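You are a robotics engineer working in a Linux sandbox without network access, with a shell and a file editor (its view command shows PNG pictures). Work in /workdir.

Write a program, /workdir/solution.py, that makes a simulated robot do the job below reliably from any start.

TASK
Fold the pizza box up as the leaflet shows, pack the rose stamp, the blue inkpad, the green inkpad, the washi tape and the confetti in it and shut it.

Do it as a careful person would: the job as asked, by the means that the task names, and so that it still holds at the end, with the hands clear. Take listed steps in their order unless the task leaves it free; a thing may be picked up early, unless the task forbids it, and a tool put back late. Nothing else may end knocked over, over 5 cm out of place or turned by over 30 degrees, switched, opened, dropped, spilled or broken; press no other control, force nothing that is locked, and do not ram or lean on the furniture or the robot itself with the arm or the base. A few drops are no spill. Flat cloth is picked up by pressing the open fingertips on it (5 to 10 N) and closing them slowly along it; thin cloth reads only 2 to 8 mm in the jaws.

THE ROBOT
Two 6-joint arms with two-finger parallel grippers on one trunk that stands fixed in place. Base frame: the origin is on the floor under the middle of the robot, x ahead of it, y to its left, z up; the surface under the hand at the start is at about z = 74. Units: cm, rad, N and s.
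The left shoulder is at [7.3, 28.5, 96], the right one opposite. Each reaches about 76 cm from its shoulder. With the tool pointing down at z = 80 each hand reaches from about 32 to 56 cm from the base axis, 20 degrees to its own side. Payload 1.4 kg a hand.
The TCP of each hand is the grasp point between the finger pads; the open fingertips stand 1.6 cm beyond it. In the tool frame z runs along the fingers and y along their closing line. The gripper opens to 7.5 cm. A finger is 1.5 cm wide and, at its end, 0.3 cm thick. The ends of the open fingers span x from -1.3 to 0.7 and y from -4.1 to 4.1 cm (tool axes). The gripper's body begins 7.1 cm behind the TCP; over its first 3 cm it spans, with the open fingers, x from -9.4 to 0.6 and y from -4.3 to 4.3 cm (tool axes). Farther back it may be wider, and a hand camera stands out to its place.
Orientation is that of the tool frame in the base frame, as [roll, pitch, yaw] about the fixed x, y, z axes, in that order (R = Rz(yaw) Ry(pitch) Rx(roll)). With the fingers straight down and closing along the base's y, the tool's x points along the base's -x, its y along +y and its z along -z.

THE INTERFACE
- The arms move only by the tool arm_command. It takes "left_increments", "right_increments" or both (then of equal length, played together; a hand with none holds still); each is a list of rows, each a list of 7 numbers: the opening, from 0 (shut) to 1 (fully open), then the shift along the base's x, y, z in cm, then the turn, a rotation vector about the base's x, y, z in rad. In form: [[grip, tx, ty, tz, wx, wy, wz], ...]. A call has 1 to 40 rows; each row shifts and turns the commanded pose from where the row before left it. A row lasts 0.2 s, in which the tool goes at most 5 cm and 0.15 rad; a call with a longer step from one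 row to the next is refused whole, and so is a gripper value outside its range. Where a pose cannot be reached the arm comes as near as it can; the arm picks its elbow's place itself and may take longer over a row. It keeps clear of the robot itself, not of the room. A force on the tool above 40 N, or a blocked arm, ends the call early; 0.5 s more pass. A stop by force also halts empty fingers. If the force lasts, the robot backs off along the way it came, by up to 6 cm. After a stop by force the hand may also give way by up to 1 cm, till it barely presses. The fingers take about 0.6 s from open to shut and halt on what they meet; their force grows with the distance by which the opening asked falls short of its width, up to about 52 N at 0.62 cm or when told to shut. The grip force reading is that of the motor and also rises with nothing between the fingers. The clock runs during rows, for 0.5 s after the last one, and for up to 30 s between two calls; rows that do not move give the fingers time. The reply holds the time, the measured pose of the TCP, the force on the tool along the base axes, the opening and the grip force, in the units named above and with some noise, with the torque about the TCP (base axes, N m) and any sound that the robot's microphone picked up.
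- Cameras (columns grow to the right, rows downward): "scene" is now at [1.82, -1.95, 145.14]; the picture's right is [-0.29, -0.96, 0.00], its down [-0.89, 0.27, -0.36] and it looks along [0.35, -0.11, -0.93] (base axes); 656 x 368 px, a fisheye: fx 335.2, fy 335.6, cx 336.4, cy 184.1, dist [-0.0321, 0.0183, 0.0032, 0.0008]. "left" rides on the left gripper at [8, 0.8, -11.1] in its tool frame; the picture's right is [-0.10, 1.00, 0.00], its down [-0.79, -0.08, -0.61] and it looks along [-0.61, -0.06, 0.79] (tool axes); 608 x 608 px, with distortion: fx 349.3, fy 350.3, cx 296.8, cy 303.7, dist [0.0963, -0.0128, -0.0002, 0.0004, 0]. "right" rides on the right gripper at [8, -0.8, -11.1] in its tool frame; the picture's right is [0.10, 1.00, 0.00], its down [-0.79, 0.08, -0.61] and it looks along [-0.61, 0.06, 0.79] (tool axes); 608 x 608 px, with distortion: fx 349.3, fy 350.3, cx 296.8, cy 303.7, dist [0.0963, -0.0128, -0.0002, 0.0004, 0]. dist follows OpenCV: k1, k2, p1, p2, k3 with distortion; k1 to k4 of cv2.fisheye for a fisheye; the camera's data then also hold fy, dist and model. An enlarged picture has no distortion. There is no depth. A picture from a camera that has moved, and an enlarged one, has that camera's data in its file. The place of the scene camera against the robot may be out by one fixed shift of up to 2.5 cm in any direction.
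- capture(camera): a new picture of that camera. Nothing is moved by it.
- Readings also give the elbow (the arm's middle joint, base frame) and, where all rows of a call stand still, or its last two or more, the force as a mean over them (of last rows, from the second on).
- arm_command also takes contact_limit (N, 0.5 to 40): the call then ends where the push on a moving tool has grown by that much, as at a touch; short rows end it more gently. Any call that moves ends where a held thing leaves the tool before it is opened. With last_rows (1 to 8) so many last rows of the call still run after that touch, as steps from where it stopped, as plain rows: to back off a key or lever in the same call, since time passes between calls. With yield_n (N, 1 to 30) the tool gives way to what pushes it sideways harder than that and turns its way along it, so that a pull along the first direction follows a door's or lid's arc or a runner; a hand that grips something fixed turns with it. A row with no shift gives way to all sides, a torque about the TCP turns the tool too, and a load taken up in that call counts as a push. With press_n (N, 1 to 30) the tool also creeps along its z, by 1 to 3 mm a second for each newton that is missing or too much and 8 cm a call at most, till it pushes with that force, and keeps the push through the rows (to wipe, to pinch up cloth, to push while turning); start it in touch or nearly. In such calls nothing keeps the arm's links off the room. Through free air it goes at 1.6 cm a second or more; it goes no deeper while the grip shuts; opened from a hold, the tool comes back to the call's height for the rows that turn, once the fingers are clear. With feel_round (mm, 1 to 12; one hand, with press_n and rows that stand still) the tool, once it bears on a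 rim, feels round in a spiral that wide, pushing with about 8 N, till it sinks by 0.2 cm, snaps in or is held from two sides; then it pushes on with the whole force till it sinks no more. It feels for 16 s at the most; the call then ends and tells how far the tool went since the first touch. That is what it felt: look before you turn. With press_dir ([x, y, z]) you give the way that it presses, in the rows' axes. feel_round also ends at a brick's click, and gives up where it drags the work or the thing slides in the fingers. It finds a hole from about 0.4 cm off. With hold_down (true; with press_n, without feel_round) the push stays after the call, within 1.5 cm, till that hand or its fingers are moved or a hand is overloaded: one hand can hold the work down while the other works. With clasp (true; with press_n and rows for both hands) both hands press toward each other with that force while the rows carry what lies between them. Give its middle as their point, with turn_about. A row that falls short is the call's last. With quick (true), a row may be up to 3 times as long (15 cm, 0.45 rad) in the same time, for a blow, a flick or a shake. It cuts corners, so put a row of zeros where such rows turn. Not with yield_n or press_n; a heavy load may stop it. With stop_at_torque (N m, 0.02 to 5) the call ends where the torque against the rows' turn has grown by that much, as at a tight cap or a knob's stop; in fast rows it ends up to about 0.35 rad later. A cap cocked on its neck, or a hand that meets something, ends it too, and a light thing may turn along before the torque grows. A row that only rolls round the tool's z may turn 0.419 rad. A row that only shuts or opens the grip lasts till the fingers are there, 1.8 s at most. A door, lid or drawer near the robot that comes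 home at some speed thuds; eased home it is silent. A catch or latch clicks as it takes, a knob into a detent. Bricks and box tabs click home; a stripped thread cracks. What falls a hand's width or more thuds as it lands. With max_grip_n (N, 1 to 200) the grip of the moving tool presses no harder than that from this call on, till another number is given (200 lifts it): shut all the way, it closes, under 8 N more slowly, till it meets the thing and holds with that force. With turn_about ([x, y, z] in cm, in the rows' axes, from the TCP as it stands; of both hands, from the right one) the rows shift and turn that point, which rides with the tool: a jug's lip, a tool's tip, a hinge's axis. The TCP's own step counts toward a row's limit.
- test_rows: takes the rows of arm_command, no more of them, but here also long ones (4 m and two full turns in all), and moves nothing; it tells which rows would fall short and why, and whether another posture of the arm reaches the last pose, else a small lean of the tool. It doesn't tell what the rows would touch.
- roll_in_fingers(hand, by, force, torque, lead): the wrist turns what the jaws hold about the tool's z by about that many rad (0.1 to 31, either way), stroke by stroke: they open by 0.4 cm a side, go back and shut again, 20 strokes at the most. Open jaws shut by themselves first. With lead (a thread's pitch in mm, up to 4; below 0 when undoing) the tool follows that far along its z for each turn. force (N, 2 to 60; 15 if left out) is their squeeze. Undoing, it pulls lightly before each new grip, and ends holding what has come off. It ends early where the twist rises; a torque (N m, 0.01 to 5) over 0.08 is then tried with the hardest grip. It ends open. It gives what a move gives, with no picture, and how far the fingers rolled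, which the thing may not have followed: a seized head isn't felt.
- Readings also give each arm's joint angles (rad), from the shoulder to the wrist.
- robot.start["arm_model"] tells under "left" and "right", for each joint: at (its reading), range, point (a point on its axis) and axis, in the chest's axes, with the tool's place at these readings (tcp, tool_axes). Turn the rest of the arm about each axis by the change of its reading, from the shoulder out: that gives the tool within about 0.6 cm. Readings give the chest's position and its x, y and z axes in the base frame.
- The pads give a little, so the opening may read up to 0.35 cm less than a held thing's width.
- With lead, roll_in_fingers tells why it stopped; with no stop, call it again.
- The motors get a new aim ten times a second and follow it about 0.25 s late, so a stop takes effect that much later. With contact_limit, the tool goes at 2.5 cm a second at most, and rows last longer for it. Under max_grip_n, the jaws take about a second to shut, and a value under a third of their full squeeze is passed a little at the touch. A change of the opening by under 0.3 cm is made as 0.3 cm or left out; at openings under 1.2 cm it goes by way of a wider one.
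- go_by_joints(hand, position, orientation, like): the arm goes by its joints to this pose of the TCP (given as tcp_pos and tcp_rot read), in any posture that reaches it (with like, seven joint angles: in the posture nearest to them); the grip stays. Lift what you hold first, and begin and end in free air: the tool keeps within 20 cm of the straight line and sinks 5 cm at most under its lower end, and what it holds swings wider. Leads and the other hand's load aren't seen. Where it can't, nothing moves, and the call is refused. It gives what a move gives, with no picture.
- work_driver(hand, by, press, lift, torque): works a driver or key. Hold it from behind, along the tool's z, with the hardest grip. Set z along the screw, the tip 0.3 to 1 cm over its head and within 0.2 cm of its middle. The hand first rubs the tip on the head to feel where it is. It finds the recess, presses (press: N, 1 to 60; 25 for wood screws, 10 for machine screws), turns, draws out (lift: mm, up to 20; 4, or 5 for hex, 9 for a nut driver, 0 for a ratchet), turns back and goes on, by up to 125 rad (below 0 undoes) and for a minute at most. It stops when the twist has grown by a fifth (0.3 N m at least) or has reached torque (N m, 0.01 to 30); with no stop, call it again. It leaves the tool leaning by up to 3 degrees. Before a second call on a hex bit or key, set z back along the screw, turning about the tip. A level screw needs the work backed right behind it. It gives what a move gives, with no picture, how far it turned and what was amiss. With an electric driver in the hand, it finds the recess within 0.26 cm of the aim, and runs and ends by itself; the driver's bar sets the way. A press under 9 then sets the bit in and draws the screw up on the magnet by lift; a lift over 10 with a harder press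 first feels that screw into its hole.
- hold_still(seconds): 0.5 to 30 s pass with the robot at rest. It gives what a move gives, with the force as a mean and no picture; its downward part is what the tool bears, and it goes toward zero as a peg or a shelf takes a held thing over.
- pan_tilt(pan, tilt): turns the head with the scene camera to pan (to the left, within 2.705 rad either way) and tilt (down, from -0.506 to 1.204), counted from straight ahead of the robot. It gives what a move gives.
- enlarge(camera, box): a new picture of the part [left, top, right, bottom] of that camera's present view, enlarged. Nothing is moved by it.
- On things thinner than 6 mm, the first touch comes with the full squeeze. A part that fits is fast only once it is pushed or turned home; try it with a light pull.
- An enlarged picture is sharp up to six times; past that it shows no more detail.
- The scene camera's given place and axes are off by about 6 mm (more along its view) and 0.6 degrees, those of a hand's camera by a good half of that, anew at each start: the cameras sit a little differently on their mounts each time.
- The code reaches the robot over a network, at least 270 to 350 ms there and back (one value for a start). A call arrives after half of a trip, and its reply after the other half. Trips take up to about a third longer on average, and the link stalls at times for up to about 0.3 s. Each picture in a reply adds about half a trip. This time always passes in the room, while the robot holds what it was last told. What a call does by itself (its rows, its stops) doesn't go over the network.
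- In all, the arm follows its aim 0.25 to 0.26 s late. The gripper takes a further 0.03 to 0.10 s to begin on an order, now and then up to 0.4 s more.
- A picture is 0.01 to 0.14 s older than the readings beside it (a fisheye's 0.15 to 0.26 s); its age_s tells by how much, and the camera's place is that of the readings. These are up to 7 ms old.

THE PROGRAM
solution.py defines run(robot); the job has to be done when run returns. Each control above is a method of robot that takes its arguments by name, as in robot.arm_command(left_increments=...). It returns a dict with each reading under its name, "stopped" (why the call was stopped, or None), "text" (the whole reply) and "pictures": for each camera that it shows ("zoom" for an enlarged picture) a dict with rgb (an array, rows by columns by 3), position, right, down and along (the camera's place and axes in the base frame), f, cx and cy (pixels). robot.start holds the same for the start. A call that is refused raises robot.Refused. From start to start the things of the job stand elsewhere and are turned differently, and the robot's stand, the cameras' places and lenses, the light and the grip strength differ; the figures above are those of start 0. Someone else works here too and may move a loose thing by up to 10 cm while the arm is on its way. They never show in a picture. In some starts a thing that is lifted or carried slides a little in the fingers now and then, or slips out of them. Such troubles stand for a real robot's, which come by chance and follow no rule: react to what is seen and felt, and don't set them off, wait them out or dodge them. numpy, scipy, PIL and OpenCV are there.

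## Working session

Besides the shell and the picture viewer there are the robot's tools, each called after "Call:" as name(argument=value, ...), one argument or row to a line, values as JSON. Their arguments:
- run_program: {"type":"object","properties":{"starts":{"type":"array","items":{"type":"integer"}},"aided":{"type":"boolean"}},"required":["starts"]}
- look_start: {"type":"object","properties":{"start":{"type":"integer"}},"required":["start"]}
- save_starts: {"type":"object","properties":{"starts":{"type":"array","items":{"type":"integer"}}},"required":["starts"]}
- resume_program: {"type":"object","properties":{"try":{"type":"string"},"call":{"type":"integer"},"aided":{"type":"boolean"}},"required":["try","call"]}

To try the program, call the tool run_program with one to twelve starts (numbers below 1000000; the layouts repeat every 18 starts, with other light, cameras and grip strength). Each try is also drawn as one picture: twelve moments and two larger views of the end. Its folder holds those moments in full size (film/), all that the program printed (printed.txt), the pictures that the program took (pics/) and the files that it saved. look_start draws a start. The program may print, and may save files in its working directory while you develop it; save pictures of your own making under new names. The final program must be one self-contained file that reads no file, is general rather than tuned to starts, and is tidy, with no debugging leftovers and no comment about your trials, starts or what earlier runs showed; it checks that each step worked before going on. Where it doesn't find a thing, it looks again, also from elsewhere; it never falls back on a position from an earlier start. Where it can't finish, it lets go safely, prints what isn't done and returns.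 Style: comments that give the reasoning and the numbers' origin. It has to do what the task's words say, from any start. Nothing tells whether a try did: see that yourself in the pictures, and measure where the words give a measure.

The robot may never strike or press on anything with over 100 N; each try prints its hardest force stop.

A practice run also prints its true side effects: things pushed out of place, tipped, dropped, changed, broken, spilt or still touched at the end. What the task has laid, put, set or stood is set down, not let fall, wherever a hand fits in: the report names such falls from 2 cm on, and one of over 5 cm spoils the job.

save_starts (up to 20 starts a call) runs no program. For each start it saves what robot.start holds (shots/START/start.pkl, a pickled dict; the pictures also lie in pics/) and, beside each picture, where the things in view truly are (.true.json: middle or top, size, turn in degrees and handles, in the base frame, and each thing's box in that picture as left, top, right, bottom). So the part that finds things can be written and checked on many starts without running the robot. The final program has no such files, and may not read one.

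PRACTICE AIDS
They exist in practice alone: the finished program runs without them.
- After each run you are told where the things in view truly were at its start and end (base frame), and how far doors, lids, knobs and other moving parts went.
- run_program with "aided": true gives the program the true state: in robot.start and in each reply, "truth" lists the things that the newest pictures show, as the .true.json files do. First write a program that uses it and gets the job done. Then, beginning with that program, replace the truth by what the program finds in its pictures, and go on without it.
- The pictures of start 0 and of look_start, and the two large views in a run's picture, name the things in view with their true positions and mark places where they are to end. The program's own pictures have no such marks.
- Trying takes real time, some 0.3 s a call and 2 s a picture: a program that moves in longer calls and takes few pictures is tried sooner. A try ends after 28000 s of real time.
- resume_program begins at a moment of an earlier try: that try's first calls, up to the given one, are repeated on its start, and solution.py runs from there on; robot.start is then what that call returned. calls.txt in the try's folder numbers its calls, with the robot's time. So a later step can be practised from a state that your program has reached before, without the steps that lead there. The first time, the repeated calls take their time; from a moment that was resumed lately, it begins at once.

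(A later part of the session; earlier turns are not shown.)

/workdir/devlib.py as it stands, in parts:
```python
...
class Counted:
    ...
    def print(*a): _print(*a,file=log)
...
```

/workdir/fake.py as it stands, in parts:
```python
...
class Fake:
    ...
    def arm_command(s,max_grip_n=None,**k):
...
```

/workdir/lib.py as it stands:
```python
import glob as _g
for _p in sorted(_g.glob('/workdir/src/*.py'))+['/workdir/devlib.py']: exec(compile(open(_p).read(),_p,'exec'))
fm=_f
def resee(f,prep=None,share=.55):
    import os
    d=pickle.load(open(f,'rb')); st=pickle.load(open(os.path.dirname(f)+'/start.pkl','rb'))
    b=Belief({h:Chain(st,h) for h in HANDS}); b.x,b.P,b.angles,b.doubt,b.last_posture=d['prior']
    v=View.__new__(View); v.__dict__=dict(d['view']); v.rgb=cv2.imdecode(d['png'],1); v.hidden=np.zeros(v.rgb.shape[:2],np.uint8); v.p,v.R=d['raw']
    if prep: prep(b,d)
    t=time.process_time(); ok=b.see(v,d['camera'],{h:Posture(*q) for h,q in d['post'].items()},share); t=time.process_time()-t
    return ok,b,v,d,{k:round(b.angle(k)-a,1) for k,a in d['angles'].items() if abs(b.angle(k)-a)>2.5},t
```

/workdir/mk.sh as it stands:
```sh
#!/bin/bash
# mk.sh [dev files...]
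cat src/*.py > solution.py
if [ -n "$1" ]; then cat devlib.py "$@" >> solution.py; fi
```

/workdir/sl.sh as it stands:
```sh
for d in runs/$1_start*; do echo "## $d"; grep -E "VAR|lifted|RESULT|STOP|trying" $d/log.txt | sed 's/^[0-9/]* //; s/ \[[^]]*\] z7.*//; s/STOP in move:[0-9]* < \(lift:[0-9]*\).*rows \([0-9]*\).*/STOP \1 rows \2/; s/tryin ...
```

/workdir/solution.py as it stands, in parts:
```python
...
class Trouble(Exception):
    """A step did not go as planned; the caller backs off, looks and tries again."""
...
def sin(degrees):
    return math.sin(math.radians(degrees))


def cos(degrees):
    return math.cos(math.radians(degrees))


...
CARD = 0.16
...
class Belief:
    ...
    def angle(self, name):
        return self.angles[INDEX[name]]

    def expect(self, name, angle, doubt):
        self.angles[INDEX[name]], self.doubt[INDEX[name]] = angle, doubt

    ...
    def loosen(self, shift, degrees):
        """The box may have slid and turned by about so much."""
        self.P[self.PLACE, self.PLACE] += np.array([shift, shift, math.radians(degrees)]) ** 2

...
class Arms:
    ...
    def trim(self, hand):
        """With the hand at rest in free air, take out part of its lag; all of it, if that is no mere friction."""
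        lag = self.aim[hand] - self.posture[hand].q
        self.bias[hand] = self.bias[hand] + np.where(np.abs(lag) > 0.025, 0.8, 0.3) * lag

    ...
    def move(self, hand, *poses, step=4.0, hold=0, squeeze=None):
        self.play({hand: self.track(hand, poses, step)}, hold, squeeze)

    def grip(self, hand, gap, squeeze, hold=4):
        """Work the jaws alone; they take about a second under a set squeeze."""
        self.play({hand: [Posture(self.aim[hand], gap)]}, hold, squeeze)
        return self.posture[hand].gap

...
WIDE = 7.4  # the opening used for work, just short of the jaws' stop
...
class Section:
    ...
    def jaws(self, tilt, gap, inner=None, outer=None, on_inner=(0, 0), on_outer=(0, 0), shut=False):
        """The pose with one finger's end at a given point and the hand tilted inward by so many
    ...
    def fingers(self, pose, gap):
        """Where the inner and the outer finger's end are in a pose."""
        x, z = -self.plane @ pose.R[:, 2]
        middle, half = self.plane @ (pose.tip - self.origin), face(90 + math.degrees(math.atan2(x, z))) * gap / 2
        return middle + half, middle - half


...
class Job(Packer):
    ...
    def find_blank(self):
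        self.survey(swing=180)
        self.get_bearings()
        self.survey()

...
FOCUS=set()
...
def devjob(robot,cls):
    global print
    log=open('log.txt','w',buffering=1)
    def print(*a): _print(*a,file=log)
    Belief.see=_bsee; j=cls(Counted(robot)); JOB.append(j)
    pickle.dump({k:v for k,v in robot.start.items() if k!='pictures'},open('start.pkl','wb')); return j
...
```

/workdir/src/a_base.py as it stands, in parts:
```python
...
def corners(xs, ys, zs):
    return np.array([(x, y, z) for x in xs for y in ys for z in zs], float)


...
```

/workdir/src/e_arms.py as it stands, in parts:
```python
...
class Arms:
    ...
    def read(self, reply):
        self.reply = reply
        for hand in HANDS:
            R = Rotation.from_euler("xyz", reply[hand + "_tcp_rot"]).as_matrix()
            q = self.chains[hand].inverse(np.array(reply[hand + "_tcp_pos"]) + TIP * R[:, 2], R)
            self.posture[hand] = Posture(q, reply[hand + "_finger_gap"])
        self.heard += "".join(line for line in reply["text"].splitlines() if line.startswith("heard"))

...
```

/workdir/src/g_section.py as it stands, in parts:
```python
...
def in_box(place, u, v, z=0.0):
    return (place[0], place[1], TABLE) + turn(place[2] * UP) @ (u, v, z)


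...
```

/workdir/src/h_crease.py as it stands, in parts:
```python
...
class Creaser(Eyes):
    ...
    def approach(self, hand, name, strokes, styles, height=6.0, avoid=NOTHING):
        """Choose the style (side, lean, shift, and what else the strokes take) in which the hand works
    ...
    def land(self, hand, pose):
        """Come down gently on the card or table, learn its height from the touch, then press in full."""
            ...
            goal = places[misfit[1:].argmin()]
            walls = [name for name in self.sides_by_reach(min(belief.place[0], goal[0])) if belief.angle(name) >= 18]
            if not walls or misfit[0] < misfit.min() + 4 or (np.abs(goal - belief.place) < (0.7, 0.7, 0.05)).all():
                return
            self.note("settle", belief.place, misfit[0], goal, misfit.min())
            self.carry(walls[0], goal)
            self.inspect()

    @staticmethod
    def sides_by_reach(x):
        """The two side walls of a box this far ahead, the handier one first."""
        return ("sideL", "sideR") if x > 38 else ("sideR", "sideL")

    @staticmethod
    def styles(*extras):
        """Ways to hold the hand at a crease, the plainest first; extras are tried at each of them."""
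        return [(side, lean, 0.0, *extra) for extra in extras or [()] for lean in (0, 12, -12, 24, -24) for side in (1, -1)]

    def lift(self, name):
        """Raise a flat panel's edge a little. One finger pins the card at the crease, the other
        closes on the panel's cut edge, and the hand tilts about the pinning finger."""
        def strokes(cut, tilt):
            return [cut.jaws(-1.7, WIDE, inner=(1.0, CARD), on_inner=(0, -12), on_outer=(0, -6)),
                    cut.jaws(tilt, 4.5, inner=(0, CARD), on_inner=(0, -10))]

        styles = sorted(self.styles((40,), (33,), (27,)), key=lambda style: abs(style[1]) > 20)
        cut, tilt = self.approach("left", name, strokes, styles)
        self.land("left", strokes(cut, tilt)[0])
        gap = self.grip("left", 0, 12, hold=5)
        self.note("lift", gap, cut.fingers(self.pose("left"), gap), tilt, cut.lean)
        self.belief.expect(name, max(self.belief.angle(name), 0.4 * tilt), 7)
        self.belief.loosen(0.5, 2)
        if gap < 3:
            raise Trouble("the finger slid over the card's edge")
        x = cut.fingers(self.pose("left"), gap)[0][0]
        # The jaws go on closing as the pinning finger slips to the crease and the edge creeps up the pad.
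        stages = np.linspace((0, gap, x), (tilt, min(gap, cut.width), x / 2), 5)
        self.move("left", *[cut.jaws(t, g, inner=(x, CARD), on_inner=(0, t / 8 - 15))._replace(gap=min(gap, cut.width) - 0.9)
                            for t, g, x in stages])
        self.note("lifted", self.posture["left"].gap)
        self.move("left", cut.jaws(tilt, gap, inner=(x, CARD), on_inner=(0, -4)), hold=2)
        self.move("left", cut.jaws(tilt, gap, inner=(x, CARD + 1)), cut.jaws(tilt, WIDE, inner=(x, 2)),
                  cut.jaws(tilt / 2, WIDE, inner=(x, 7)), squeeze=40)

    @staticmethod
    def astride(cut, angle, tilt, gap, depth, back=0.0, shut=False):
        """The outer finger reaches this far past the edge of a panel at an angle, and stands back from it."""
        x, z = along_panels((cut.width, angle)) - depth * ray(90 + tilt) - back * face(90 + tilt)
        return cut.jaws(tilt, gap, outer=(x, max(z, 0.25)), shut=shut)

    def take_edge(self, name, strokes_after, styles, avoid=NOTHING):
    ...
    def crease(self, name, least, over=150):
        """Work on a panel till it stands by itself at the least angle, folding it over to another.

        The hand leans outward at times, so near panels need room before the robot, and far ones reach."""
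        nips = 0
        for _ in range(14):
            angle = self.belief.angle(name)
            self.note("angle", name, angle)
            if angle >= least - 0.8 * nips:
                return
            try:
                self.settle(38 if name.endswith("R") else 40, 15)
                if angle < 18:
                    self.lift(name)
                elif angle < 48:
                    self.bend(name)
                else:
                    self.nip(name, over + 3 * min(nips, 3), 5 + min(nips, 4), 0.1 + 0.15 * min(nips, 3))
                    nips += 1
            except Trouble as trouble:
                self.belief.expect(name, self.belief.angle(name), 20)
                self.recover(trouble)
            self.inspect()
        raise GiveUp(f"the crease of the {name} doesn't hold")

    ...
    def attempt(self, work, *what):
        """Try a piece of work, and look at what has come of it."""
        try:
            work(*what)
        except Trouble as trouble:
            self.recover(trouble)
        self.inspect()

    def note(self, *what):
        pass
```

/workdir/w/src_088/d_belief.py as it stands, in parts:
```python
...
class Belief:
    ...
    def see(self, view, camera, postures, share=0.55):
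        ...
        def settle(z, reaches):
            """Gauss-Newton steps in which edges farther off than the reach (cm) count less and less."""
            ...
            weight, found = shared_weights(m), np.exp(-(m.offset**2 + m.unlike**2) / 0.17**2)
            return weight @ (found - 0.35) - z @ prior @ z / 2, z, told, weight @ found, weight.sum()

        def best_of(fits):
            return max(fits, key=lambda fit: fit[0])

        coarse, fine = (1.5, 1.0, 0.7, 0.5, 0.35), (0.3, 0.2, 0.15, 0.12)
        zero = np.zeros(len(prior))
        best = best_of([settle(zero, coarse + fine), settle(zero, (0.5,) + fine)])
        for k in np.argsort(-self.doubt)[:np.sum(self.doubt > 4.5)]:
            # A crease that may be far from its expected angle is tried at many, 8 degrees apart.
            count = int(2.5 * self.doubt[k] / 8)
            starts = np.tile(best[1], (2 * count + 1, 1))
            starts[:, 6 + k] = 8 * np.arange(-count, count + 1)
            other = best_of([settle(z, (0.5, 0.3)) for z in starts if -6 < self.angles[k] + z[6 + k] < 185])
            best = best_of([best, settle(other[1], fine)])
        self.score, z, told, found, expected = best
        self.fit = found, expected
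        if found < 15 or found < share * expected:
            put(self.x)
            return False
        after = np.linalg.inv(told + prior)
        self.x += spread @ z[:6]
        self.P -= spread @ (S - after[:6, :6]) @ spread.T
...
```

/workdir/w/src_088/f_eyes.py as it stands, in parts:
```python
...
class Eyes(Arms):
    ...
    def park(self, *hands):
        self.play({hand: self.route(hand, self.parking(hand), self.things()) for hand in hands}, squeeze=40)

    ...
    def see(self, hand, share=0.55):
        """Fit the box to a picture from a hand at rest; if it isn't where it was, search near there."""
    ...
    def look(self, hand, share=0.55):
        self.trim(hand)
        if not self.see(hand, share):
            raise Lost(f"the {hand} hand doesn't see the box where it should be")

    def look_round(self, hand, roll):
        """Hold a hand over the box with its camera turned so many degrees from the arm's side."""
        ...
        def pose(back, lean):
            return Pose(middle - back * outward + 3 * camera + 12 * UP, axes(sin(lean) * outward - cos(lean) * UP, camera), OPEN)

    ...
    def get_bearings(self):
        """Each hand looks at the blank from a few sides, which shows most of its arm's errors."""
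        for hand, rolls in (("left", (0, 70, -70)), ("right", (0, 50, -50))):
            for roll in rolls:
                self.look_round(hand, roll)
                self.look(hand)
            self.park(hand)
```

```bash
cd /workdir; python - <<'E'
import re
p='src/d_belief.py'; s=open(p).read()
s=s.replace("""        best = best_of([settle(zero, coarse + fine), settle(zero, (0.5,) + fine)])
""","""        best = best_of([settle(zero, coarse + fine), settle(zero, (0.5,) + fine)])
        variances, ways = np.linalg.eigh(S[:3, :3])
        if variances[-1] > 4 and best[3] < 0.75 * best[4]:
            # The box may lie beyond the reach, as at a hand's first look; so it is tried at many places.
            shifts = corners((0,), *[(-1.4, -0.7, 0, 0.7, 1.4)] * 2) / np.sqrt(variances) @ ways.T @ S[:3]
            other = best_of([settle(np.r_[shift, zero[6:]], coarse) for shift in shifts])
            best = best_of([best, settle(other[1], fine)])
""")
open(p,'w').write(s)
E
cat > t21.py <<'E'
from lib import *
import glob
rng=np.random.default_rng(0)
print(resee('runs/089_start26/see004.pkl')[0])
n=0;good=0;wrong=0;T=0
for r in sorted(glob.glob('runs/089_start*')):
  for k in (1,4):
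    f=f'{r}/see{k:03d}.pkl'
    ok,b0,v0,d,err,t=resee(f)
    if d['camera']=='scene' or not ok: print('skip',f,d['camera'],ok); continue
    def rel(b,v):
        return (in_box(b.place,0,0)-v.p)@v.R
    for i in range(6):
        def prep(b,d):
            # prior moved to the truth plus one sample of its own spread
            b.x=b0.x+rng.multivariate_normal(np.zeros(81),b.P)*1.2
        ok,b,v,d,err,t=resee(f,prep); n+=1; T+=t
        e=np.linalg.norm(rel(b,v)-rel(b0,v0))
        good+=ok and e<0.5; wrong+=ok and e>=0.5
        if not ok or e>=.5: print(f,ok,fm(b.fit),round(e,1),round(t,1))
print(n,good,wrong,T/n)
E
time python t21.py
```

```text
True
runs/089_start16/see001.pkl False [26.82 103.84] 7.3 0.6
runs/089_start17/see001.pkl False [20.21 127.26] 9.0 0.6
runs/089_start17/see001.pkl False [27.75 97.68] 8.8 0.5
runs/089_start23/see001.pkl False [33.9 113.27] 8.4 0.6
runs/089_start23/see004.pkl False [14.06 102.03] 8.5 0.6
runs/089_start26/see004.pkl True [121.99 186.4] 0.6 0.8
runs/089_start28/see001.pkl False [14.82 101.87] 9.7 0.6
runs/089_start28/see004.pkl False [36.83 148.06] 9.0 0.6
runs/089_start28/see004.pkl False [3.52 77.14] 10.5 0.6
runs/089_start32/see001.pkl True [99.33 111.7] 0.6 0.1
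runs/089_start32/see001.pkl False [10.98 77.39] 10.4 0.6
runs/089_start32/see004.pkl False [28.76 142.45] 7.9 0.6
144 132 2 0.42032182477083313
real	0m52.880s
user	1m5.153s
sys	0m0.593s
```

```bash
cd /workdir; python - <<'E'
p='src/f_eyes.py'; s=open(p).read()
s=s.replace("""            for roll in rolls:
                self.look_round(hand, roll)
                self.look(hand)
            self.park(hand)
""","""            seen = 0
            for roll in rolls:
                self.look_round(hand, roll)
                self.trim(hand)
                seen += self.see(hand)
            self.park(hand)
            if seen < 2:
                raise Trouble(f"the {hand} hand doesn't see the blank")


""")
open(p,'w').write(s)
p='src/h_crease.py'; s=open(p).read()
old=s[s.index("    def lift(self, name):"):s.index("    @staticmethod\n    def astride")]
new='''    def lift(self, name):
        """Raise a flat panel's edge a little. One finger pins the card at the crease, the other
        closes on the panel's cut edge, and the hand tilts about the pinning finger."""
        def pinning(cut, tilt, gap, x):
            # That finger has to hold against the squeeze by friction, so it presses hard and a little inward.
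            # But with over 11 N across the hand the wrist would yield so far that the arm counts as blocked.
            press = min(19, 11 / (sin(tilt) + 0.2 * cos(tilt))) if name != "flap" else 19
            return cut.jaws(tilt, gap, inner=(x, CARD), on_inner=(0.2 * press, -press))

        def strokes(cut, tilt):
            return [cut.jaws(-1.7, WIDE, inner=(1.0, CARD), on_inner=(0, -12), on_outer=(0, -6)), pinning(cut, tilt, 4.5, 0)]

        styles = sorted(self.styles((40,), (33,), (27,)), key=lambda style: abs(style[1]) > 20)
        cut, tilt = self.approach("left", name, strokes, styles)
        self.land("left", strokes(cut, tilt)[0])
        gap = self.grip("left", 0, 14, hold=6)
        self.note("lift", gap, cut.fingers(self.pose("left"), gap), tilt, cut.lean)
        self.belief.expect(name, max(self.belief.angle(name), 0.4 * tilt), 7)
        self.belief.loosen(0.5, 2)
        if gap < 3:
            raise Trouble("the finger slid over the card's edge")
        x = cut.fingers(self.pose("left"), gap)[0][0]
        # The jaws go on closing as the pinning finger slips to the crease and the edge creeps up the pad.
        self.move("left", *[pinning(cut, t, g, x)._replace(gap=min(gap, cut.width) - 0.9)
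                            for t, g in np.linspace((0, gap), (tilt, gap - 0.4), 6)])
        held = self.posture["left"].gap
        self.note("lifted", held, cut.fingers(self.pose("left"), held), self.reply["left_contact_force"])
        self.move("left", cut.jaws(tilt, held, inner=(x, CARD), on_inner=(0, -3)), step=2, hold=1)
        self.move("left", *[cut.jaws(t, g, inner=(x, z)) for t, g, z in (
            (tilt, held + 0.4, 0.45), (tilt, gap, 1.15), (tilt, WIDE, 2), (tilt / 2, WIDE, 7))], squeeze=40)

'''
s=s.replace(old,new).replace("for _ in range(14):","for _ in range(24):")
open(p,'w').write(s)
E
cat > x9.py <<'E'
@guarded
def run(robot):
    j=devjob(robot,Job); j.find_blank()
    for i,name in enumerate(('sideL','sideR','flap','wingR','wingL')):
        FOCUS.clear(); FOCUS.add(name)
        for n in range(4):
            j.note('VAR',name)
            j.attempt(j.lift,name)
            j.note('RESULT')
            if j.belief.angle(name)>=18: break
        if i==0: j.settle(38,15)
E
./mk.sh x9.py; python -c "import ast;ast.parse(open('solution.py').read())"
```

```text
(no output)
```

Call:
run_program(
  starts=[3,9,12,26],
  aided=true,
)

```text
start 3: the program ran to its end; ended at 323 s after 138 calls; force stops 0; side effects: none; picture: runs/093_start3/film.png
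truly, at the start (base frame, cm): pizza box middle [44.4, 13.5, 74.1], turned 3.0 degrees; rose stamp middle [38.9, -25.3, 75.4], turned 50.0 degrees; blue inkpad middle [33.7, -20.4, 75.3], turned 42.0 degrees; green inkpad middle [38.7, -15.3, 75.3], turned 49.0 degrees; washi tape middle [43.9, -20.3, 75.3], turned 45.0 degrees; confetti middle [46.4, -28.0, 75.4], turned 45.0 degrees; pizza box left front ear middle [34.3, 3.2, 74.1], turned to -0.0 degrees (shut 90.0, open 0.0); gift goods tray middle [41.3, -22.9, 74.6], turned 45.0 degrees; pizza box left side middle [33.7, 12.8, 74.1], turned to -0.0 degrees (shut 90.0, open 0.0); pizza box front wall middle [45.0, 3.8, 74.1], turned to -0.0 degrees (shut 90.0, open 0.0); pizza box wall top middle [45.1, 1.0, 74.1], turned to -0.0 degrees (shut 90.0, open 0.0); pizza box inner wall middle [45.3, -1.8, 74.1], turned to -0.0 degrees (shut 90.0, open 0.0); pizza box left back ear middle [33.1, 22.4, 74.1], turned to 0.0 degrees (shut 90.0, open 0.0); folded cream t-shirt middle [56.2, -50.5, 77.1], turned -89.0 degrees; pizza box back wall middle [43.8, 23.1, 74.1], turned to -0.0 degrees (shut 90.0, open 0.0); folded cream t-shirt middle [56.5, -50.1, 75.0], turned -91.0 degrees
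truly, at the end (base frame, cm): pizza box middle [37.6, 15.0, 74.1], turned -2.0 degrees; rose stamp middle [38.9, -25.3, 75.4], turned 50.0 degrees; pizza box inside top [37.6, 15.1, 74.3], turned -2.0 degrees; blue inkpad middle [33.7, -20.4, 75.3], turned 42.0 degrees; green inkpad middle [38.7, -15.3, 75.3], turned 49.0 degrees; washi tape middle [43.9, -20.3, 75.3], turned 45.0 degrees; confetti middle [46.4, -28.0, 75.4], turned 45.0 degrees; pizza box left lid wing middle [28.7, 34.4, 75.0], turned to 27.9 degrees (shut 90.0, open 0.0); pizza box lid flap middle [38.4, 42.4, 74.9], turned to 21.0 degrees (shut 90.0, open 0.0); pizza box lid middle [38.1, 33.8, 74.1], turned to 0.0 degrees (shut 90.0, open 0.0); pizza box left back ear middle [27.6, 24.9, 75.6], turned to 0.0 degrees (shut 90.0, open 0.0); pizza box right lid wing middle [47.7, 33.9, 74.9], turned to 23.8 degrees (shut 90.0, open 0.0); pizza box back wall middle [37.9, 24.6, 74.1], turned to -0.0 degrees (shut 90.0, open 0.0); folded cream t-shirt middle [56.2, -50.5, 77.1], turned -89.0 degrees; folded cream t-shirt middle [56.5, -50.1, 75.0], turned -91.0 degrees; gift goods tray middle [41.3, -22.9, 74.6], turned 45.0 degrees
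truly, parts that move: pizza box left front ear turns from 90 (shut) to 0 (open) degrees: -0 at the start, -0 to -0 on the way, 0 at the end; pizza box left side turns from 90 (shut) to 0 (open) degrees: -0 at the start, -0 to 67.1 on the way, 33.9 at the end; pizza box front wall turns from 90 (shut) to 0 (open) degrees: -0 at the start, -0 to 0.3 on the way, 0.2 at the end; pizza box wall top turns from 90 (shut) to 0 (open) degrees: -0 at the start, -0.1 to -0 on the way, -0.1 at the end; pizza box inner wall turns from 90 (shut) to 0 (open) degrees: -0 at the start, -0 to -0 on the way, -0 at the end; pizza box left back ear turns from 90 (shut) to 0 (open) degrees: 0 at the start, 0 to 0.1 on the way, 0 at the end; pizza box back wall turns from 90 (shut) to 0 (open) degrees: -0 at the start, -0.3 to 0.3 on the way, -0 at the end; pizza box left lid wing turns from 90 (shut) to 0 (open) degrees: 0 at the start, 0 to 58.3 on the way, 27.9 at the end

start 9: the program ran to its end; ended at 116 s after 51 calls; force stops 1, the hardest at 40 N; side effects: none; picture: runs/093_start9/film.png
truly, at the start (base frame, cm): pizza box middle [39.2, 20.8, 74.1], turned -5.0 degrees; rose stamp middle [40.3, -10.1, 75.4], turned 1.0 degrees; pizza box inside top [39.2, 20.9, 74.2], turned -5.0 degrees; blue inkpad middle [40.6, -2.9, 75.3], turned -7.0 degrees; green inkpad middle [47.7, -3.3, 75.3], turned 0.0 degrees; washi tape middle [47.4, -10.5, 75.3], turned -4.0 degrees; confetti middle [43.2, -17.5, 75.4], turned -4.0 degrees; pizza box left front ear middle [27.8, 12.0, 74.1], turned to -0.0 degrees (shut 90.0, open 0.0); pizza box left side middle [28.5, 21.6, 74.1], turned to -0.0 degrees (shut 90.0, open 0.0); pizza box wall top middle [38.2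, 8.3, 74.1], turned to -0.0 degrees (shut 90.0, open 0.0); pizza box front wall middle [38.4, 11.1, 74.1], turned to -0.0 degrees (shut 90.0, open 0.0); pizza box inner wall middle [38.0, 5.5, 74.1], turned to -0.0 degrees (shut 90.0, open 0.0); folded cream t-shirt middle [56.2, -40.5, 77.1], turned -89.0 degrees; folded cream t-shirt middle [56.5, -40.1, 75.0], turned -91.0 degrees; pizza box left back ear middle [29.3, 31.2, 74.1], turned to 0.0 degrees (shut 90.0, open 0.0); pizza box right front ear middle [49.1, 10.2, 74.1], turned to -0.0 degrees (shut 90.0, open 0.0)
truly, at the end (base frame, cm): pizza box middle [39.1, 20.7, 74.1], turned -5.0 degrees; rose stamp middle [40.3, -10.1, 75.4], turned 1.0 degrees; pizza box inside top [39.1, 20.8, 74.2], turned -5.0 degrees; blue inkpad middle [40.6, -2.9, 75.3], turned -7.0 degrees; green inkpad middle [47.7, -3.3, 75.3], turned 0.0 degrees; washi tape middle [47.4, -10.5, 75.3], turned -4.0 degrees; confetti middle [43.2, -17.5, 75.4], turned -4.0 degrees; pizza box left side middle [28.7, 21.5, 75.4], turned to 28.2 degrees (shut 90.0, open 0.0); pizza box left back ear middle [29.5, 31.0, 75.3], turned to 0.1 degrees (shut 90.0, open 0.0); pizza box left front ear middle [27.9, 11.8, 75.3], turned to -0.0 degrees (shut 90.0, open 0.0); pizza box back wall middle [39.8, 30.3, 74.1], turned to 0.1 degrees (shut 90.0, open 0.0); pizza box front wall middle [38.3, 11.0, 74.1], turned to 0.2 degrees (shut 90.0, open 0.0); pizza box wall top middle [38.1, 8.2, 74.1], turned to -0.0 degrees (shut 90.0, open 0.0); pizza box inner wall middle [37.8, 5.4, 74.1], turned to -0.0 degrees (shut 90.0, open 0.0); pizza box left lid wing middle [30.9, 40.6, 74.1], turned to 0.1 degrees (shut 90.0, open 0.0); pizza box lid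 middle [40.6, 39.5, 74.1], turned to -0.1 degrees (shut 90.0, open 0.0)
truly, parts that move: pizza box left front ear turns from 90 (shut) to 0 (open) degrees: -0 at the start, -0 to -0 on the way, -0 at the end; pizza box left side turns from 90 (shut) to 0 (open) degrees: -0 at the start, -0 to 58.7 on the way, 28.2 at the end; pizza box wall top turns from 90 (shut) to 0 (open) degrees: -0 at the start, -0 to -0 on the way, -0 at the end; pizza box front wall turns from 90 (shut) to 0 (open) degrees: -0 at the start, -0 to 0.2 on the way, 0.2 at the end; pizza box inner wall turns from 90 (shut) to 0 (open) degrees: -0 at the start, -0 to -0 on the way, -0 at the end; pizza box left back ear turns from 90 (shut) to 0 (open) degrees: 0 at the start, 0 to 0.1 on the way, 0.1 at the end; pizza box right front ear turns from 90 (shut) to 0 (open) degrees: -0 at the start, -0 to -0 on the way, -0 at the end; pizza box left lid wing turns from 90 (shut) to 0 (open) degrees: 0 at the start, 0 to 0.1 on the way, 0.1 at the end

start 12: the program ran to its end; ended at 201 s after 91 calls; force stops 0; side effects: none; picture: runs/093_start12/film.png
truly, at the start (base frame, cm): pizza box middle [31.8, 14.5, 74.1], turned -19.0 degrees; rose stamp middle [44.3, -18.0, 75.4], turned -176.0 degrees; pizza box inside top [31.9, 14.6, 74.2], turned -19.0 degrees; blue inkpad middle [44.3, -25.2, 75.3], turned 175.0 degrees; green inkpad middle [37.1, -25.1, 75.3], turned -178.0 degrees; washi tape middle [37.2, -17.9, 75.3], turned 179.0 degrees; confetti middle [41.1, -10.8, 75.4], turned 179.0 degrees; pizza box front wall middle [28.7, 5.3, 74.1], turned to -0.0 degrees (shut 90.0, open 0.0); pizza box wall top middle [27.8, 2.6, 74.1], turned to -0.0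 degrees (shut 90.0, open 0.0); pizza box inner wall middle [26.9, -0.1, 74.1], turned to -0.0 degrees (shut 90.0, open 0.0); pizza box left front ear middle [18.6, 8.7, 74.1], turned to -0.0 degrees (shut 90.0, open 0.0); pizza box left side middle [21.7, 17.9, 74.1], turned to -0.0 degrees (shut 90.0, open 0.0); pizza box right front ear middle [38.8, 1.8, 74.1], turned to -0.0 degrees (shut 90.0, open 0.0); gift goods tray middle [40.9, -18.0, 74.6], turned 179.0 degrees; pizza box right side middle [42.0, 11.0, 74.1], turned to -0.0 degrees (shut 90.0, open 0.0); pizza box back wall middle [34.9, 23.6, 74.1], turned to -0.0 degrees (shut 90.0, open 0.0)
truly, at the end (base frame, cm): pizza box middle [32.9, 13.6, 74.1], turned -18.0 degrees; rose stamp middle [44.3, -18.0, 75.4], turned -176.0 degrees; pizza box inside top [32.9, 13.7, 74.3], turned -18.0 degrees; blue inkpad middle [44.3, -25.2, 75.3], turned 175.0 degrees; green inkpad middle [37.1, -25.1, 75.3], turned -178.0 degrees; washi tape middle [37.2, -17.9, 75.3], turned 179.0 degrees; confetti middle [41.1, -10.8, 75.4], turned 179.0 degrees; pizza box left lid wing middle [29.7, 34.8, 74.2], turned to 0.7 degrees (shut 90.0, open 0.0); pizza box lid flap middle [41.6, 39.8, 74.1], turned to 0.0 degrees (shut 90.0, open 0.0); pizza box lid middle [38.8, 31.5, 74.1], turned to -0.0 degrees (shut 90.0, open 0.0); pizza box left back ear middle [25.8, 26.0, 74.2], turned to 0.2 degrees (shut 90.0, open 0.0); folded cream t-shirt middle [51.2, -45.5, 77.1], turned -89.0 degrees; pizza box back wall middle [35.9, 22.7, 74.1], turned to -0.0 degrees (shut 90.0, open 0.0); folded cream t-shirt middle [51.5, -45.1, 75.0], turned -91.0 degrees; pizza box right lid wing middle [48.1, 28.7, 74.1], turned to -0.3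 degrees (shut 90.0, open 0.0); pizza box left side middle [22.7, 17.0, 74.2], turned to 1.1 degrees (shut 90.0, open 0.0)
truly, parts that move: pizza box front wall turns from 90 (shut) to 0 (open) degrees: -0 at the start, -0 to 0.3 on the way, 0.1 at the end; pizza box wall top turns from 90 (shut) to 0 (open) degrees: -0 at the start, -0.1 to -0 on the way, -0.1 at the end; pizza box inner wall turns from 90 (shut) to 0 (open) degrees: -0 at the start, -0 to -0 on the way, -0 at the end; pizza box left front ear turns from 90 (shut) to 0 (open) degrees: -0 at the start, -0 to -0 on the way, -0 at the end; pizza box left side turns from 90 (shut) to 0 (open) degrees: -0 at the start, -0 to 1.1 on the way, 1.1 at the end; pizza box right front ear turns from 90 (shut) to 0 (open) degrees: -0 at the start, -0 to -0 on the way, -0 at the end; pizza box right side turns from 90 (shut) to 0 (open) degrees: -0 at the start, -0 to 54.5 on the way, 24.3 at the end; pizza box back wall turns from 90 (shut) to 0 (open) degrees: -0 at the start, -0 to 0.2 on the way, -0 at the end

start 26: the program ran to its end; ended at 300 s after 129 calls; force stops 0; side effects: none; picture: runs/093_start26/film.png
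truly, at the start (base frame, cm): pizza box middle [46.4, 29.1, 74.1], turned 5.0 degrees; rose stamp middle [46.9, -9.3, 75.4], turned -179.0 degrees; pizza box inside top [46.4, 29.2, 74.2], turned 5.0 degrees; blue inkpad middle [46.6, -16.5, 75.3], turned 173.0 degrees; green inkpad middle [39.4, -16.1, 75.3], turned 180.0 degrees; washi tape middle [39.8, -8.9, 75.3], turned 176.0 degrees; confetti middle [43.9, -1.9, 75.4], turned 176.0 degrees; pizza box left front ear middle [36.6, 18.5, 74.1], turned to -0.0 degrees (shut 90.0, open 0.0); gift goods tray middle [43.5, -9.1, 74.6], turned 176.0 degrees; pizza box left side middle [35.8, 28.2, 74.1], turned to -0.0 degrees (shut 90.0, open 0.0); pizza box wall top middle [47.5, 16.6, 74.1], turned to -0.0 degrees (shut 90.0, open 0.0); pizza box front wall middle [47.3, 19.5, 74.1], turned to -0.0 degrees (shut 90.0, open 0.0); pizza box inner wall middle [47.8, 13.8, 74.1], turned to -0.0 degrees (shut 90.0, open 0.0); pizza box left back ear middle [35.0, 37.7, 74.1], turned to 0.0 degrees (shut 90.0, open 0.0); pizza box back wall middle [45.6, 38.7, 74.1], turned to -0.0 degrees (shut 90.0, open 0.0); pizza box right front ear middle [57.9, 20.4, 74.1], turned to -0.0 degrees (shut 90.0, open 0.0)
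truly, at the end (base frame, cm): pizza box middle [43.3, 24.5, 74.1], turned -6.0 degrees; rose stamp middle [46.9, -9.3, 75.4], turned -179.0 degrees; pizza box inside top [43.3, 24.6, 74.3], turned -6.0 degrees; blue inkpad middle [46.6, -16.5, 75.3], turned 173.0 degrees; green inkpad middle [39.4, -16.1, 75.3], turned 180.0 degrees; washi tape middle [39.8, -8.9, 75.3], turned 176.0 degrees; confetti middle [43.9, -1.9, 75.4], turned 176.0 degrees; pizza box left lid wing middle [35.8, 44.5, 74.9], turned to 22.1 degrees (shut 90.0, open 0.0); pizza box left back ear middle [34.1, 35.1, 75.6], turned to 0.0 degrees (shut 90.0, open 0.0); pizza box lid flap middle [46.1, 51.8, 74.9], turned to 20.3 degrees (shut 90.0, open 0.0); pizza box lid middle [45.2, 43.2, 74.1], turned to 0.0 degrees (shut 90.0, open 0.0); pizza box left side middle [33.1, 25.5, 75.6], turned to 35.3 degrees (shut 90.0, open 0.0); pizza box back wall middle [44.3, 34.1, 74.1], turned to -0.1 degrees (shut 90.0, open 0.0); pizza box right lid wing middle [54.7, 42.6, 74.9], turned to 22.7 degrees (shut 90.0, open 0.0); pizza box left front ear middle [32.1, 15.9, 75.6], turned to -0.1 degrees (shut 90.0, open 0.0); pizza box right back ear middle [54.7, 32.9, 75.1], turned to 0.1 degrees (shut 90.0, open 0.0)
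truly, parts that move: pizza box left front ear turns from 90 (shut) to 0 (open) degrees: -0 at the start, -0.1 to -0 on the way, -0.1 at the end; pizza box left side turns from 90 (shut) to 0 (open) degrees: -0 at the start, -0 to 67.9 on the way, 35.3 at the end; pizza box wall top turns from 90 (shut) to 0 (open) degrees: -0 at the start, -0 to -0 on the way, -0 at the end; pizza box front wall turns from 90 (shut) to 0 (open) degrees: -0 at the start, -0 to 0.2 on the way, 0.2 at the end; pizza box inner wall turns from 90 (shut) to 0 (open) degrees: -0 at the start, -0 to -0 on the way, -0 at the end; pizza box left back ear turns from 90 (shut) to 0 (open) degrees: 0 at the start, 0 to 0.1 on the way, 0 at the end; pizza box back wall turns from 90 (shut) to 0 (open) degrees: -0 at the start, -0.1 to 0.3 on the way, -0.1 at the end; pizza box right front ear turns from 90 (shut) to 0 (open) degrees: -0 at the start, -0 to 0.3 on the way, 0.3 at the end
```

```bash
cd /workdir; bash sl.sh 093 | cut -c1-220; tail -8 runs/093_start9/log.txt; tail -25 runs/093_start12/log.txt | cut -c1-200
```

```text
## runs/093_start12

sideL | sideL=-0 ;;  STOP in travel:1071 < hover:1284 < approach:1278 < lift:1384 rows 22 tip [21.97 18.73 80.73] z [-0.02 -0.21 -0.98] F [-0.6, -0.3, 0.3] q [0.66 -0.13 2.59 0.55 1.38 -1.17] call 27 
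sideL | sideL=-0 ;;  STOP in travel:1071 < hover:1284 < approach:1278 < lift:1384 rows 22 tip [22.53 19.1 80.99] z [0.03 -0.02 -1] F [-0.9, 0.6, 1.1] q [0.78 -0.01 2.49 0.61 1.57 -0.97] call 30 ["left
sideL | sideL=-0 ;;  STOP in travel:1071 < hover:1284 < approach:1278 < lift:1384 rows 11 tip [21.24 18.33 80.37] z [-0.04 -0.21 -0.98] F [1.7, 1.7, 2.0] q [0.22 -0.08 2.66 0.54 1.35 1.43] call 33 ["l
sideL | sideL=-0 ;;  STOP in move:991 < land:1293 < lift:1385 < attempt:1535 rows 3 tip [21.4 18.1 80.17] z [-0.09 -0.39 -0.91] F [0.9, 0.9, 1.3] q [0.06 0.06 2.65 0.49 1.15 1.25] call 38 ["left hand 
sideR |  ;; 5.06 [[0.91 0.02] [-3.4 2.67]] [3 -3.3 13.4] | sideR=17 ;;  sideR=17 ;; 
sideR | sideR=17 ;; 4.73 [[0.89 0.08] [-3.16 2.53]] [4.8 -3 13.4] | sideR=47 ;;  sideR=47 ;; 
sideR | sideR=47 ;; 4.8 [[0.92 -0.06] [-3.42 2]] [4.7 -1.3 14.4] | sideR=54 ;;  sideR=54 ;; 
flap | flap=0 ;; the left hand doesn't get over its work ;;  flap=0 ;; 
flap | flap=0 ;; the left hand doesn't get over its work ;;  STOP in park:1074 < inspect:1139 < _dinspect:2458 < attempt:1538 rows 10 tip [26.03 47.76 98.67] z [-0.23 0.08 -0.97] F [1.7, 1.0, 1.2] q [

## runs/093_start26

sideL | sideL=-0 ;; 4.78 [[0.58 0.03] [-3.16 3.01]] [-4.1 -0.2 14.7] | sideL=18 ;;  sideL=18 ;; 
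sideL | sideL=18 ;; 4.56 [[0.57 0.06] [-2.99 2.9]] [-6.8 -1.6 16.4] | sideL=61 ;;  sideL=27 ;; 
sideR | sideR=1 ;;  STOP lift:1394 rows 8 ;; stopped in row 8 (left hand): the arm was blocked (hand on something outside); the commanded pose is now the measured one ;;  sideR=1 ;; 
sideR | sideR=1 ;;  STOP lift:1394 rows 8 ;; stopped in row 8 (left hand): the arm was blocked; the commanded pose is now the measured one ;;  sideR=14 ;; 
flap | flap=-0 ;; 4.49 [[0.37 -0.2] [-3.04 2.72]] [-1.5 4.5 20.7] | flap=50 ;;  flap=20 ;; 
wingR | wingR=1 ;; 3.48 [[-0.57 -0.18] [-3.39 1.86]] [1.5 -0.1 17.1] | wingR=8 ;;  wingR=9 ;; 
wingR | wingR=9 ;; 4.01 [[-0.24 -0.18] [-3.46 2.21]] [1.6 -0.8 15.9] | wingR=48 ;;  wingR=23 ;; 
wingL | wingL=1 ;; 3.74 [[1.11 -0.06] [-1.84 2.24]] [-7.3 -1.7 13.8] | wingL=22 ;;  wingL=22 ;; 

## runs/093_start3

sideL |  ;; 4.24 [[0.36 0.14] [-2.98 2.75]] [-6.4 1.1 16.7] | sideL=15 ;;  sideL=15 ;; 
sideL | sideL=15 ;; 4.56 [[0.27 0.26] [-3.27 3.12]] [-10.5 4 16.9] | sideL=57 ;;  sideL=57 ;; 
sideR | sideR=1 ;;  STOP lift:1394 rows 8 ;; stopped in row 8 (left hand): the arm was blocked (hand on something outside); the commanded pose is now the measured one ;;  sideR=1 ;; 
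sideR | sideR=1 ;;  STOP lift:1394 rows 8 ;; stopped in row 8 (left hand): the arm was blocked; the commanded pose is now the measured one ;;  sideR=15 ;; 
flap | flap=0 ;; 4.09 [[-0.19 0.08] [-3.18 2.87]] [-2.7 4.3 24.4] | flap=47 ;;  flap=21 ;; 
wingR | wingR=0 ;;  STOP lift:1394 rows 8 ;; stopped in row 8 (left hand): the arm was blocked (hand on something outside); the commanded pose is now the measured one ;;  wingR=12 ;; 
wingR | wingR=12 ;;  STOP lift:1394 rows 8 ;; stopped in row 8 (left hand): the arm was blocked (hand on something outside); the commanded pose is now the measured one ;;  wingR=24 ;; 
wingL | wingL=0 ;; 3.74 [[-0.12 0.07] [-3.15 2.27]] [-5 0.4 18.4] | wingL=16 ;;  wingL=16 ;; 
wingL | wingL=16 ;; 3.85 [[-0.27 0.08] [-3.33 2.41]] [-4.4 0.6 19.2] | wingL=58 ;;  wingL=28 ;; 

## runs/093_start9

sideL | sideL=-0 ;; 4.45 [[0.78 -0.17] [-2.75 2.54]] [-5 1 15.7] | sideL=14 ;;  sideL=14 ;; 
sideL | sideL=14 ;; 4.55 [[-0.05 -0.08] [-3.6 2.76]] [-8.3 2.8 14.7] | sideL=58 ;;  sideL=28 ;;  STOP in move:991 < take_edge:1426 < carry:1338 < settle:1358 rows 8 tip [26.41 22.05 75.33] z [0.33 -0.

    ~~~~~~~~~^^^^^^^^^^^^^^^^^^^^^^^^^^^^^^^^^^^^^^^^^^^^^^^^^^^^^^
  File "solution.py", line 2434, in _dplay
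    try: return _play(s,tracks,*a,**k)
                ~~~~~^^^^^^^^^^^^^^^^^
  File "solution.py", line 983, in play
    raise Trouble(stop)
<run_path>.Trouble: stopped in row 7 (left hand): the force on the tool passed its limit at 40 N (the readings are from after the stop); the commanded pose is now the measured one

  File "solution.py", line 2472, in run
    try: f(robot)
         ~^^^^^^^
  File "solution.py", line 2485, in run
    j.attempt(j.lift,name)
    ~~~~~~~~~^^^^^^^^^^^^^
  File "solution.py", line 1538, in attempt
    self.inspect()
    ~~~~~~~~~~~~^^
  File "solution.py", line 2458, in _dinspect
    _inspect(s,*a); b=s.belief
    ~~~~~~~~^^^^^^
  File "solution.py", line 1139, in inspect
    self.park(*HANDS)
    ~~~~~~~~~^^^^^^^^
  File "solution.py", line 1074, in park
    self.play({hand: self.route(hand, self.parking(hand), self.things()) for hand in hands}, squeeze=40)
    ~~~~~~~~~^^^^^^^^^^^^^^^^^^^^^^^^^^^^^^^^^^^^^^^^^^^^^^^^^^^^^^^^^^^^^^^^^^^^^^^^^^^^^^^^^^^^^^^^^^^
  File "solution.py", line 2434, in _dplay
    try: return _play(s,tracks,*a,**k)
                ~~~~~^^^^^^^^^^^^^^^^^
  File "solution.py", line 988, in play
    raise Trouble("a pose is out of reach")
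<run_path>.Trouble: a pose is out of reach
```

```bash
cd /workdir; grep -v "^  File\|^    \S.*[(~^]" runs/093_start12/log.txt | cut -c1-420 | head -60; grep -v "^  File" runs/093_start9/log.txt | cut -c1-330 | sed -n 8,24p
```

```text
49/26 VAR sideL | sideL=-0 [31.8 14.5 -19] z74.1
49/26 style sideL [1 12 0 40] -0.19 | sideL=-0 [31.8 14.5 -19] z74.1
  STOP in travel:1071 < hover:1284 < approach:1278 < lift:1384 rows 22 tip [21.97 18.73 80.73] z [-0.02 -0.21 -0.98] F [-0.6, -0.3, 0.3] q [0.66 -0.13 2.59 0.55 1.38 -1.17] call 27 ["left hand out of reach, approached as far as the arm can: row 22 (row 22: the arm would meet the robot's body; short by 1.3 cm and 0.087 rad)"]
trying again: a pose is out of reach
61/29 RESULT | sideL=-0 [31.8 14.5 -19] z74.1
61/29 VAR sideL | sideL=-0 [31.8 14.5 -19] z74.1
61/29 style sideL [1 0 0 40] -0.31 | sideL=-0 [31.8 14.5 -19] z74.1
  STOP in travel:1071 < hover:1284 < approach:1278 < lift:1384 rows 22 tip [22.53 19.1 80.99] z [0.03 -0.02 -1] F [-0.9, 0.6, 1.1] q [0.78 -0.01 2.49 0.61 1.57 -0.97] call 30 ["left hand out of reach, approached as far as the arm can: row 21 (row 21: the arm would meet the robot's body; short by 0.7 cm and 0.052 rad)"]
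trying again: a pose is out of reach
72/32 RESULT | sideL=-0 [31.8 14.5 -19] z74.1
72/32 VAR sideL | sideL=-0 [31.8 14.5 -19] z74.1
72/32 style sideL [-1 -12 0 40] -0.32 | sideL=-0 [31.8 14.5 -19] z74.1
  STOP in travel:1071 < hover:1284 < approach:1278 < lift:1384 rows 11 tip [21.24 18.33 80.37] z [-0.04 -0.21 -0.98] F [1.7, 1.7, 2.0] q [0.22 -0.08 2.66 0.54 1.35 1.43] call 33 ["left hand out of reach, approached as far as the arm can: row 11 (row 11: the arm would meet the robot's body; short by 0.4 cm and 0.0 rad)"]
trying again: a pose is out of reach
79/35 RESULT | sideL=-0 [31.8 14.5 -19] z74.1
79/35 VAR sideL | sideL=-0 [31.8 14.5 -19] z74.1
79/35 style sideL [-1 -24 0 40] -0.36 | sideL=-0 [31.8 14.5 -19] z74.1
  STOP in move:991 < land:1293 < lift:1385 < attempt:1535 rows 3 tip [21.4 18.1 80.17] z [-0.09 -0.39 -0.91] F [0.9, 0.9, 1.3] q [0.06 0.06 2.65 0.49 1.15 1.25] call 38 ["left hand out of reach, approached as far as the arm can: row 1 (row 1: the arm would meet the robot's body; short by 1.6 cm and 0.0 rad)"]
trying again: a pose is out of reach
88/40 RESULT | sideL=-0 [31.8 14.5 -19] z74.1
88/40 VAR sideR |  [31.8 14.5 -19] z74.1
88/40 style sideR [1 -12 0 33] 0.09 |  [31.8 14.5 -19] z74.1
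97/44 touch [-0.25 -0 -0.03] | sideR=-0 [31.8 14.5 -19] z74.1
105/46 lift 6.27 [[0.61 -0.01] [-5.66 -0.2]] 33 -12 | sideR=0 [32.4 14.3 -19] z74.1
108/47 lifted 5.06 [[0.91 0.02] [-3.4 2.67]] [3 -3.3 13.4] | sideR=17 [31.9 14.5 -19] z74.1
116/51 RESULT | sideR=17 [31.8 14.6 -19] z74.1
116/51 VAR sideR | sideR=17 [31.8 14.6 -19] z74.1
116/51 style sideR [1 -12 0 33] 0.1 | sideR=17 [31.8 14.6 -19] z74.1
124/55 touch [-0.31 -0.1 -0] | sideR=14 [31.8 14.6 -19] z74.1
133/57 lift 6.05 [[0.51 -0.01] [-5.54 -0.2]] 33 -12 | sideR=14 [32.3 14.4 -18] z74.1
135/58 lifted 4.73 [[0.89 0.08] [-3.16 2.53]] [4.8 -3 13.4] | sideR=47 [31.5 14.9 -19] z74.1
144/62 RESULT | sideR=47 [31.2 15 -19] z74.1
144/62 VAR sideR | sideR=47 [31.2 15 -19] z74.1
144/62 style sideR [-1 0 0 27] 0.13 | sideR=47 [31.2 15 -19] z74.1
154/66 touch [-0.1 -0.04 0.01] | sideR=22 [31.2 15 -19] z74.1
163/68 lift 5.65 [[0.35 -0.07] [-5.29 -0.25]] 27 0 | sideR=23 [31.7 14.8 -19] z74.1
165/69 lifted 4.8 [[0.92 -0.06] [-3.42 2]] [4.7 -1.3 14.4] | sideR=54 [31.3 14.9 -19] z74.1
175/73 RESULT | sideR=54 [32.9 13.6 -18] z74.1
175/73 VAR flap | flap=0 [32.9 13.6 -18] z74.1
175/73 style flap [-1 0 0 40] 0.32 | flap=0 [32.9 13.6 -18] z74.1
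trying again: the left hand doesn't get over its work
185/81 RESULT | flap=0 [32.9 13.6 -18] z74.1
185/81 VAR flap | flap=0 [32.9 13.6 -18] z74.1
185/81 style flap [-1 0 0 40] 0.31 | flap=0 [32.9 13.6 -18] z74.1
trying again: the left hand doesn't get over its work
  STOP in park:1074 < inspect:1139 < _dinspect:2458 < attempt:1538 rows 10 tip [26.03 47.76 98.67] z [-0.23 0.08 -0.97] F [1.7, 1.0, 1.2] q [-0.59 0.29 1.44 1.53 1.76 -0.03] call 91 ['left hand out of reach, approached as far as the arm can: row 10 (row 10: joint 4 at its end (1 is at the shoulder); short by 1.9 cm and 0.105 rad)']
Traceback (most recent call last):
<run_path>.Trouble: a pose is out of reach

80/37 style sideL [1 0 0 40] 0.14 | sideL=14 [39.3 20.7 -5] z74.1
90/41 touch [-0.33 -0.04 0.03] | sideL=14 [39.3 20.7 -5] z74.1
98/43 lift 5.03 [[-0.44 -0.04] [-5.46 -0.15]] 40 0 | sideL=15 [39 20.7 -5] z74.1
100/44 lifted 4.55 [[-0.05 -0.08] [-3.6 2.76]] [-8.3 2.8 14.7] | sideL=58 [39.1 20.7 -5] z74.1
110/48 RESULT | sideL=28 [39.1 20.7 -5] z74.1
110/48 settle [37.41 21.48 -0.07] 280.34 [38 24.25 -0.04] 9.53 | sideL=28 [39.1 20.7 -5] z74.1
110/48 style sideL [-1 0 0 -20 -20] 0.12 | sideL=28 [39.1 20.7 -5] z74.1
  STOP in move:991 < take_edge:1426 < carry:1338 < settle:1358 rows 8 tip [26.41 22.05 75.33] z [0.33 -0.02 -0.94] F [2.1, -0.7, -0.9] q [0.25 -0.02 2.94 -0.2 1.62 1.73] call 51 []
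Traceback (most recent call last):
```

```bash
cd /workdir; cat > solution.py <<'E'
import numpy as np
def run(robot):
    def p(t,r): print(t,r['right_tcp_pos'],r['right_tcp_rot'],r['stopped'],[l for l in r['text'].splitlines() if 'reach' in l or 'command' in l],r['time'])
    r=robot.arm_command(right_increments=[[1,2,0,-2,0,0,0]]*3+[[1,0,0,0,0,0,0]]*3); p('a',r)
    r=robot.arm_command(right_increments=[[1,-4,0,-1,0,0,0]]*5+[[1,0,0,0,0,0,0]]*3); p('into body',r)
    r=robot.arm_command(right_increments=[[1,0,0,0,0,0,0]]*3); p('still',r)
    r=robot.arm_command(right_increments=[[1,4,0,1,0,0,0]]*5+[[1,0,0,0,0,0,0]]*3); p('back',r)
    r=robot.arm_command(right_increments=[[1,0,0,0,0,0.12,0]]*6+[[1,0,0,0,0,0,0]]*3); p('pitch',r)
    r=robot.arm_command(right_increments=[[1,0,0,0,0,-0.12,0]]*6+[[1,0,0,0,0,0,0]]*3); p('back',r)
    r=robot.arm_command(right_increments=[[1,4,0,0,0,0,0]]*10+[[1,0,0,0,0,0,0]]*3); p('far',r)
    r=robot.arm_command(right_increments=[[1,-4,0,0,0,0,0]]*10+[[1,0,0,0,0,0,0]]*3); p('back',r)
    for k in range(2):
        r=robot.go_by_joints(hand='right',position=r['right_tcp_pos'],orientation=r['right_tcp_rot'],like=r['right_joint angles']); p('same',r)
        r=robot.arm_command(right_increments=[[1,0,0,0,0,0,0]]*3); p('still',r)
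    r=robot.go_by_joints(hand='right',position=[34,-26,100],orientation=[3.14,0,3.14],like=r['right_joint angles']); p('go',r); print(r['text'])
    r=robot.arm_command(right_increments=[[1,0,0,0,0,0,0]]*3); p('still',r)
    r=robot.arm_command(right_increments=[[1,0,3,0,0,0,0]]*3+[[1,0,0,0,0,0,0]]*3); p('y+9',r)
E
```

```text
(no output)
```

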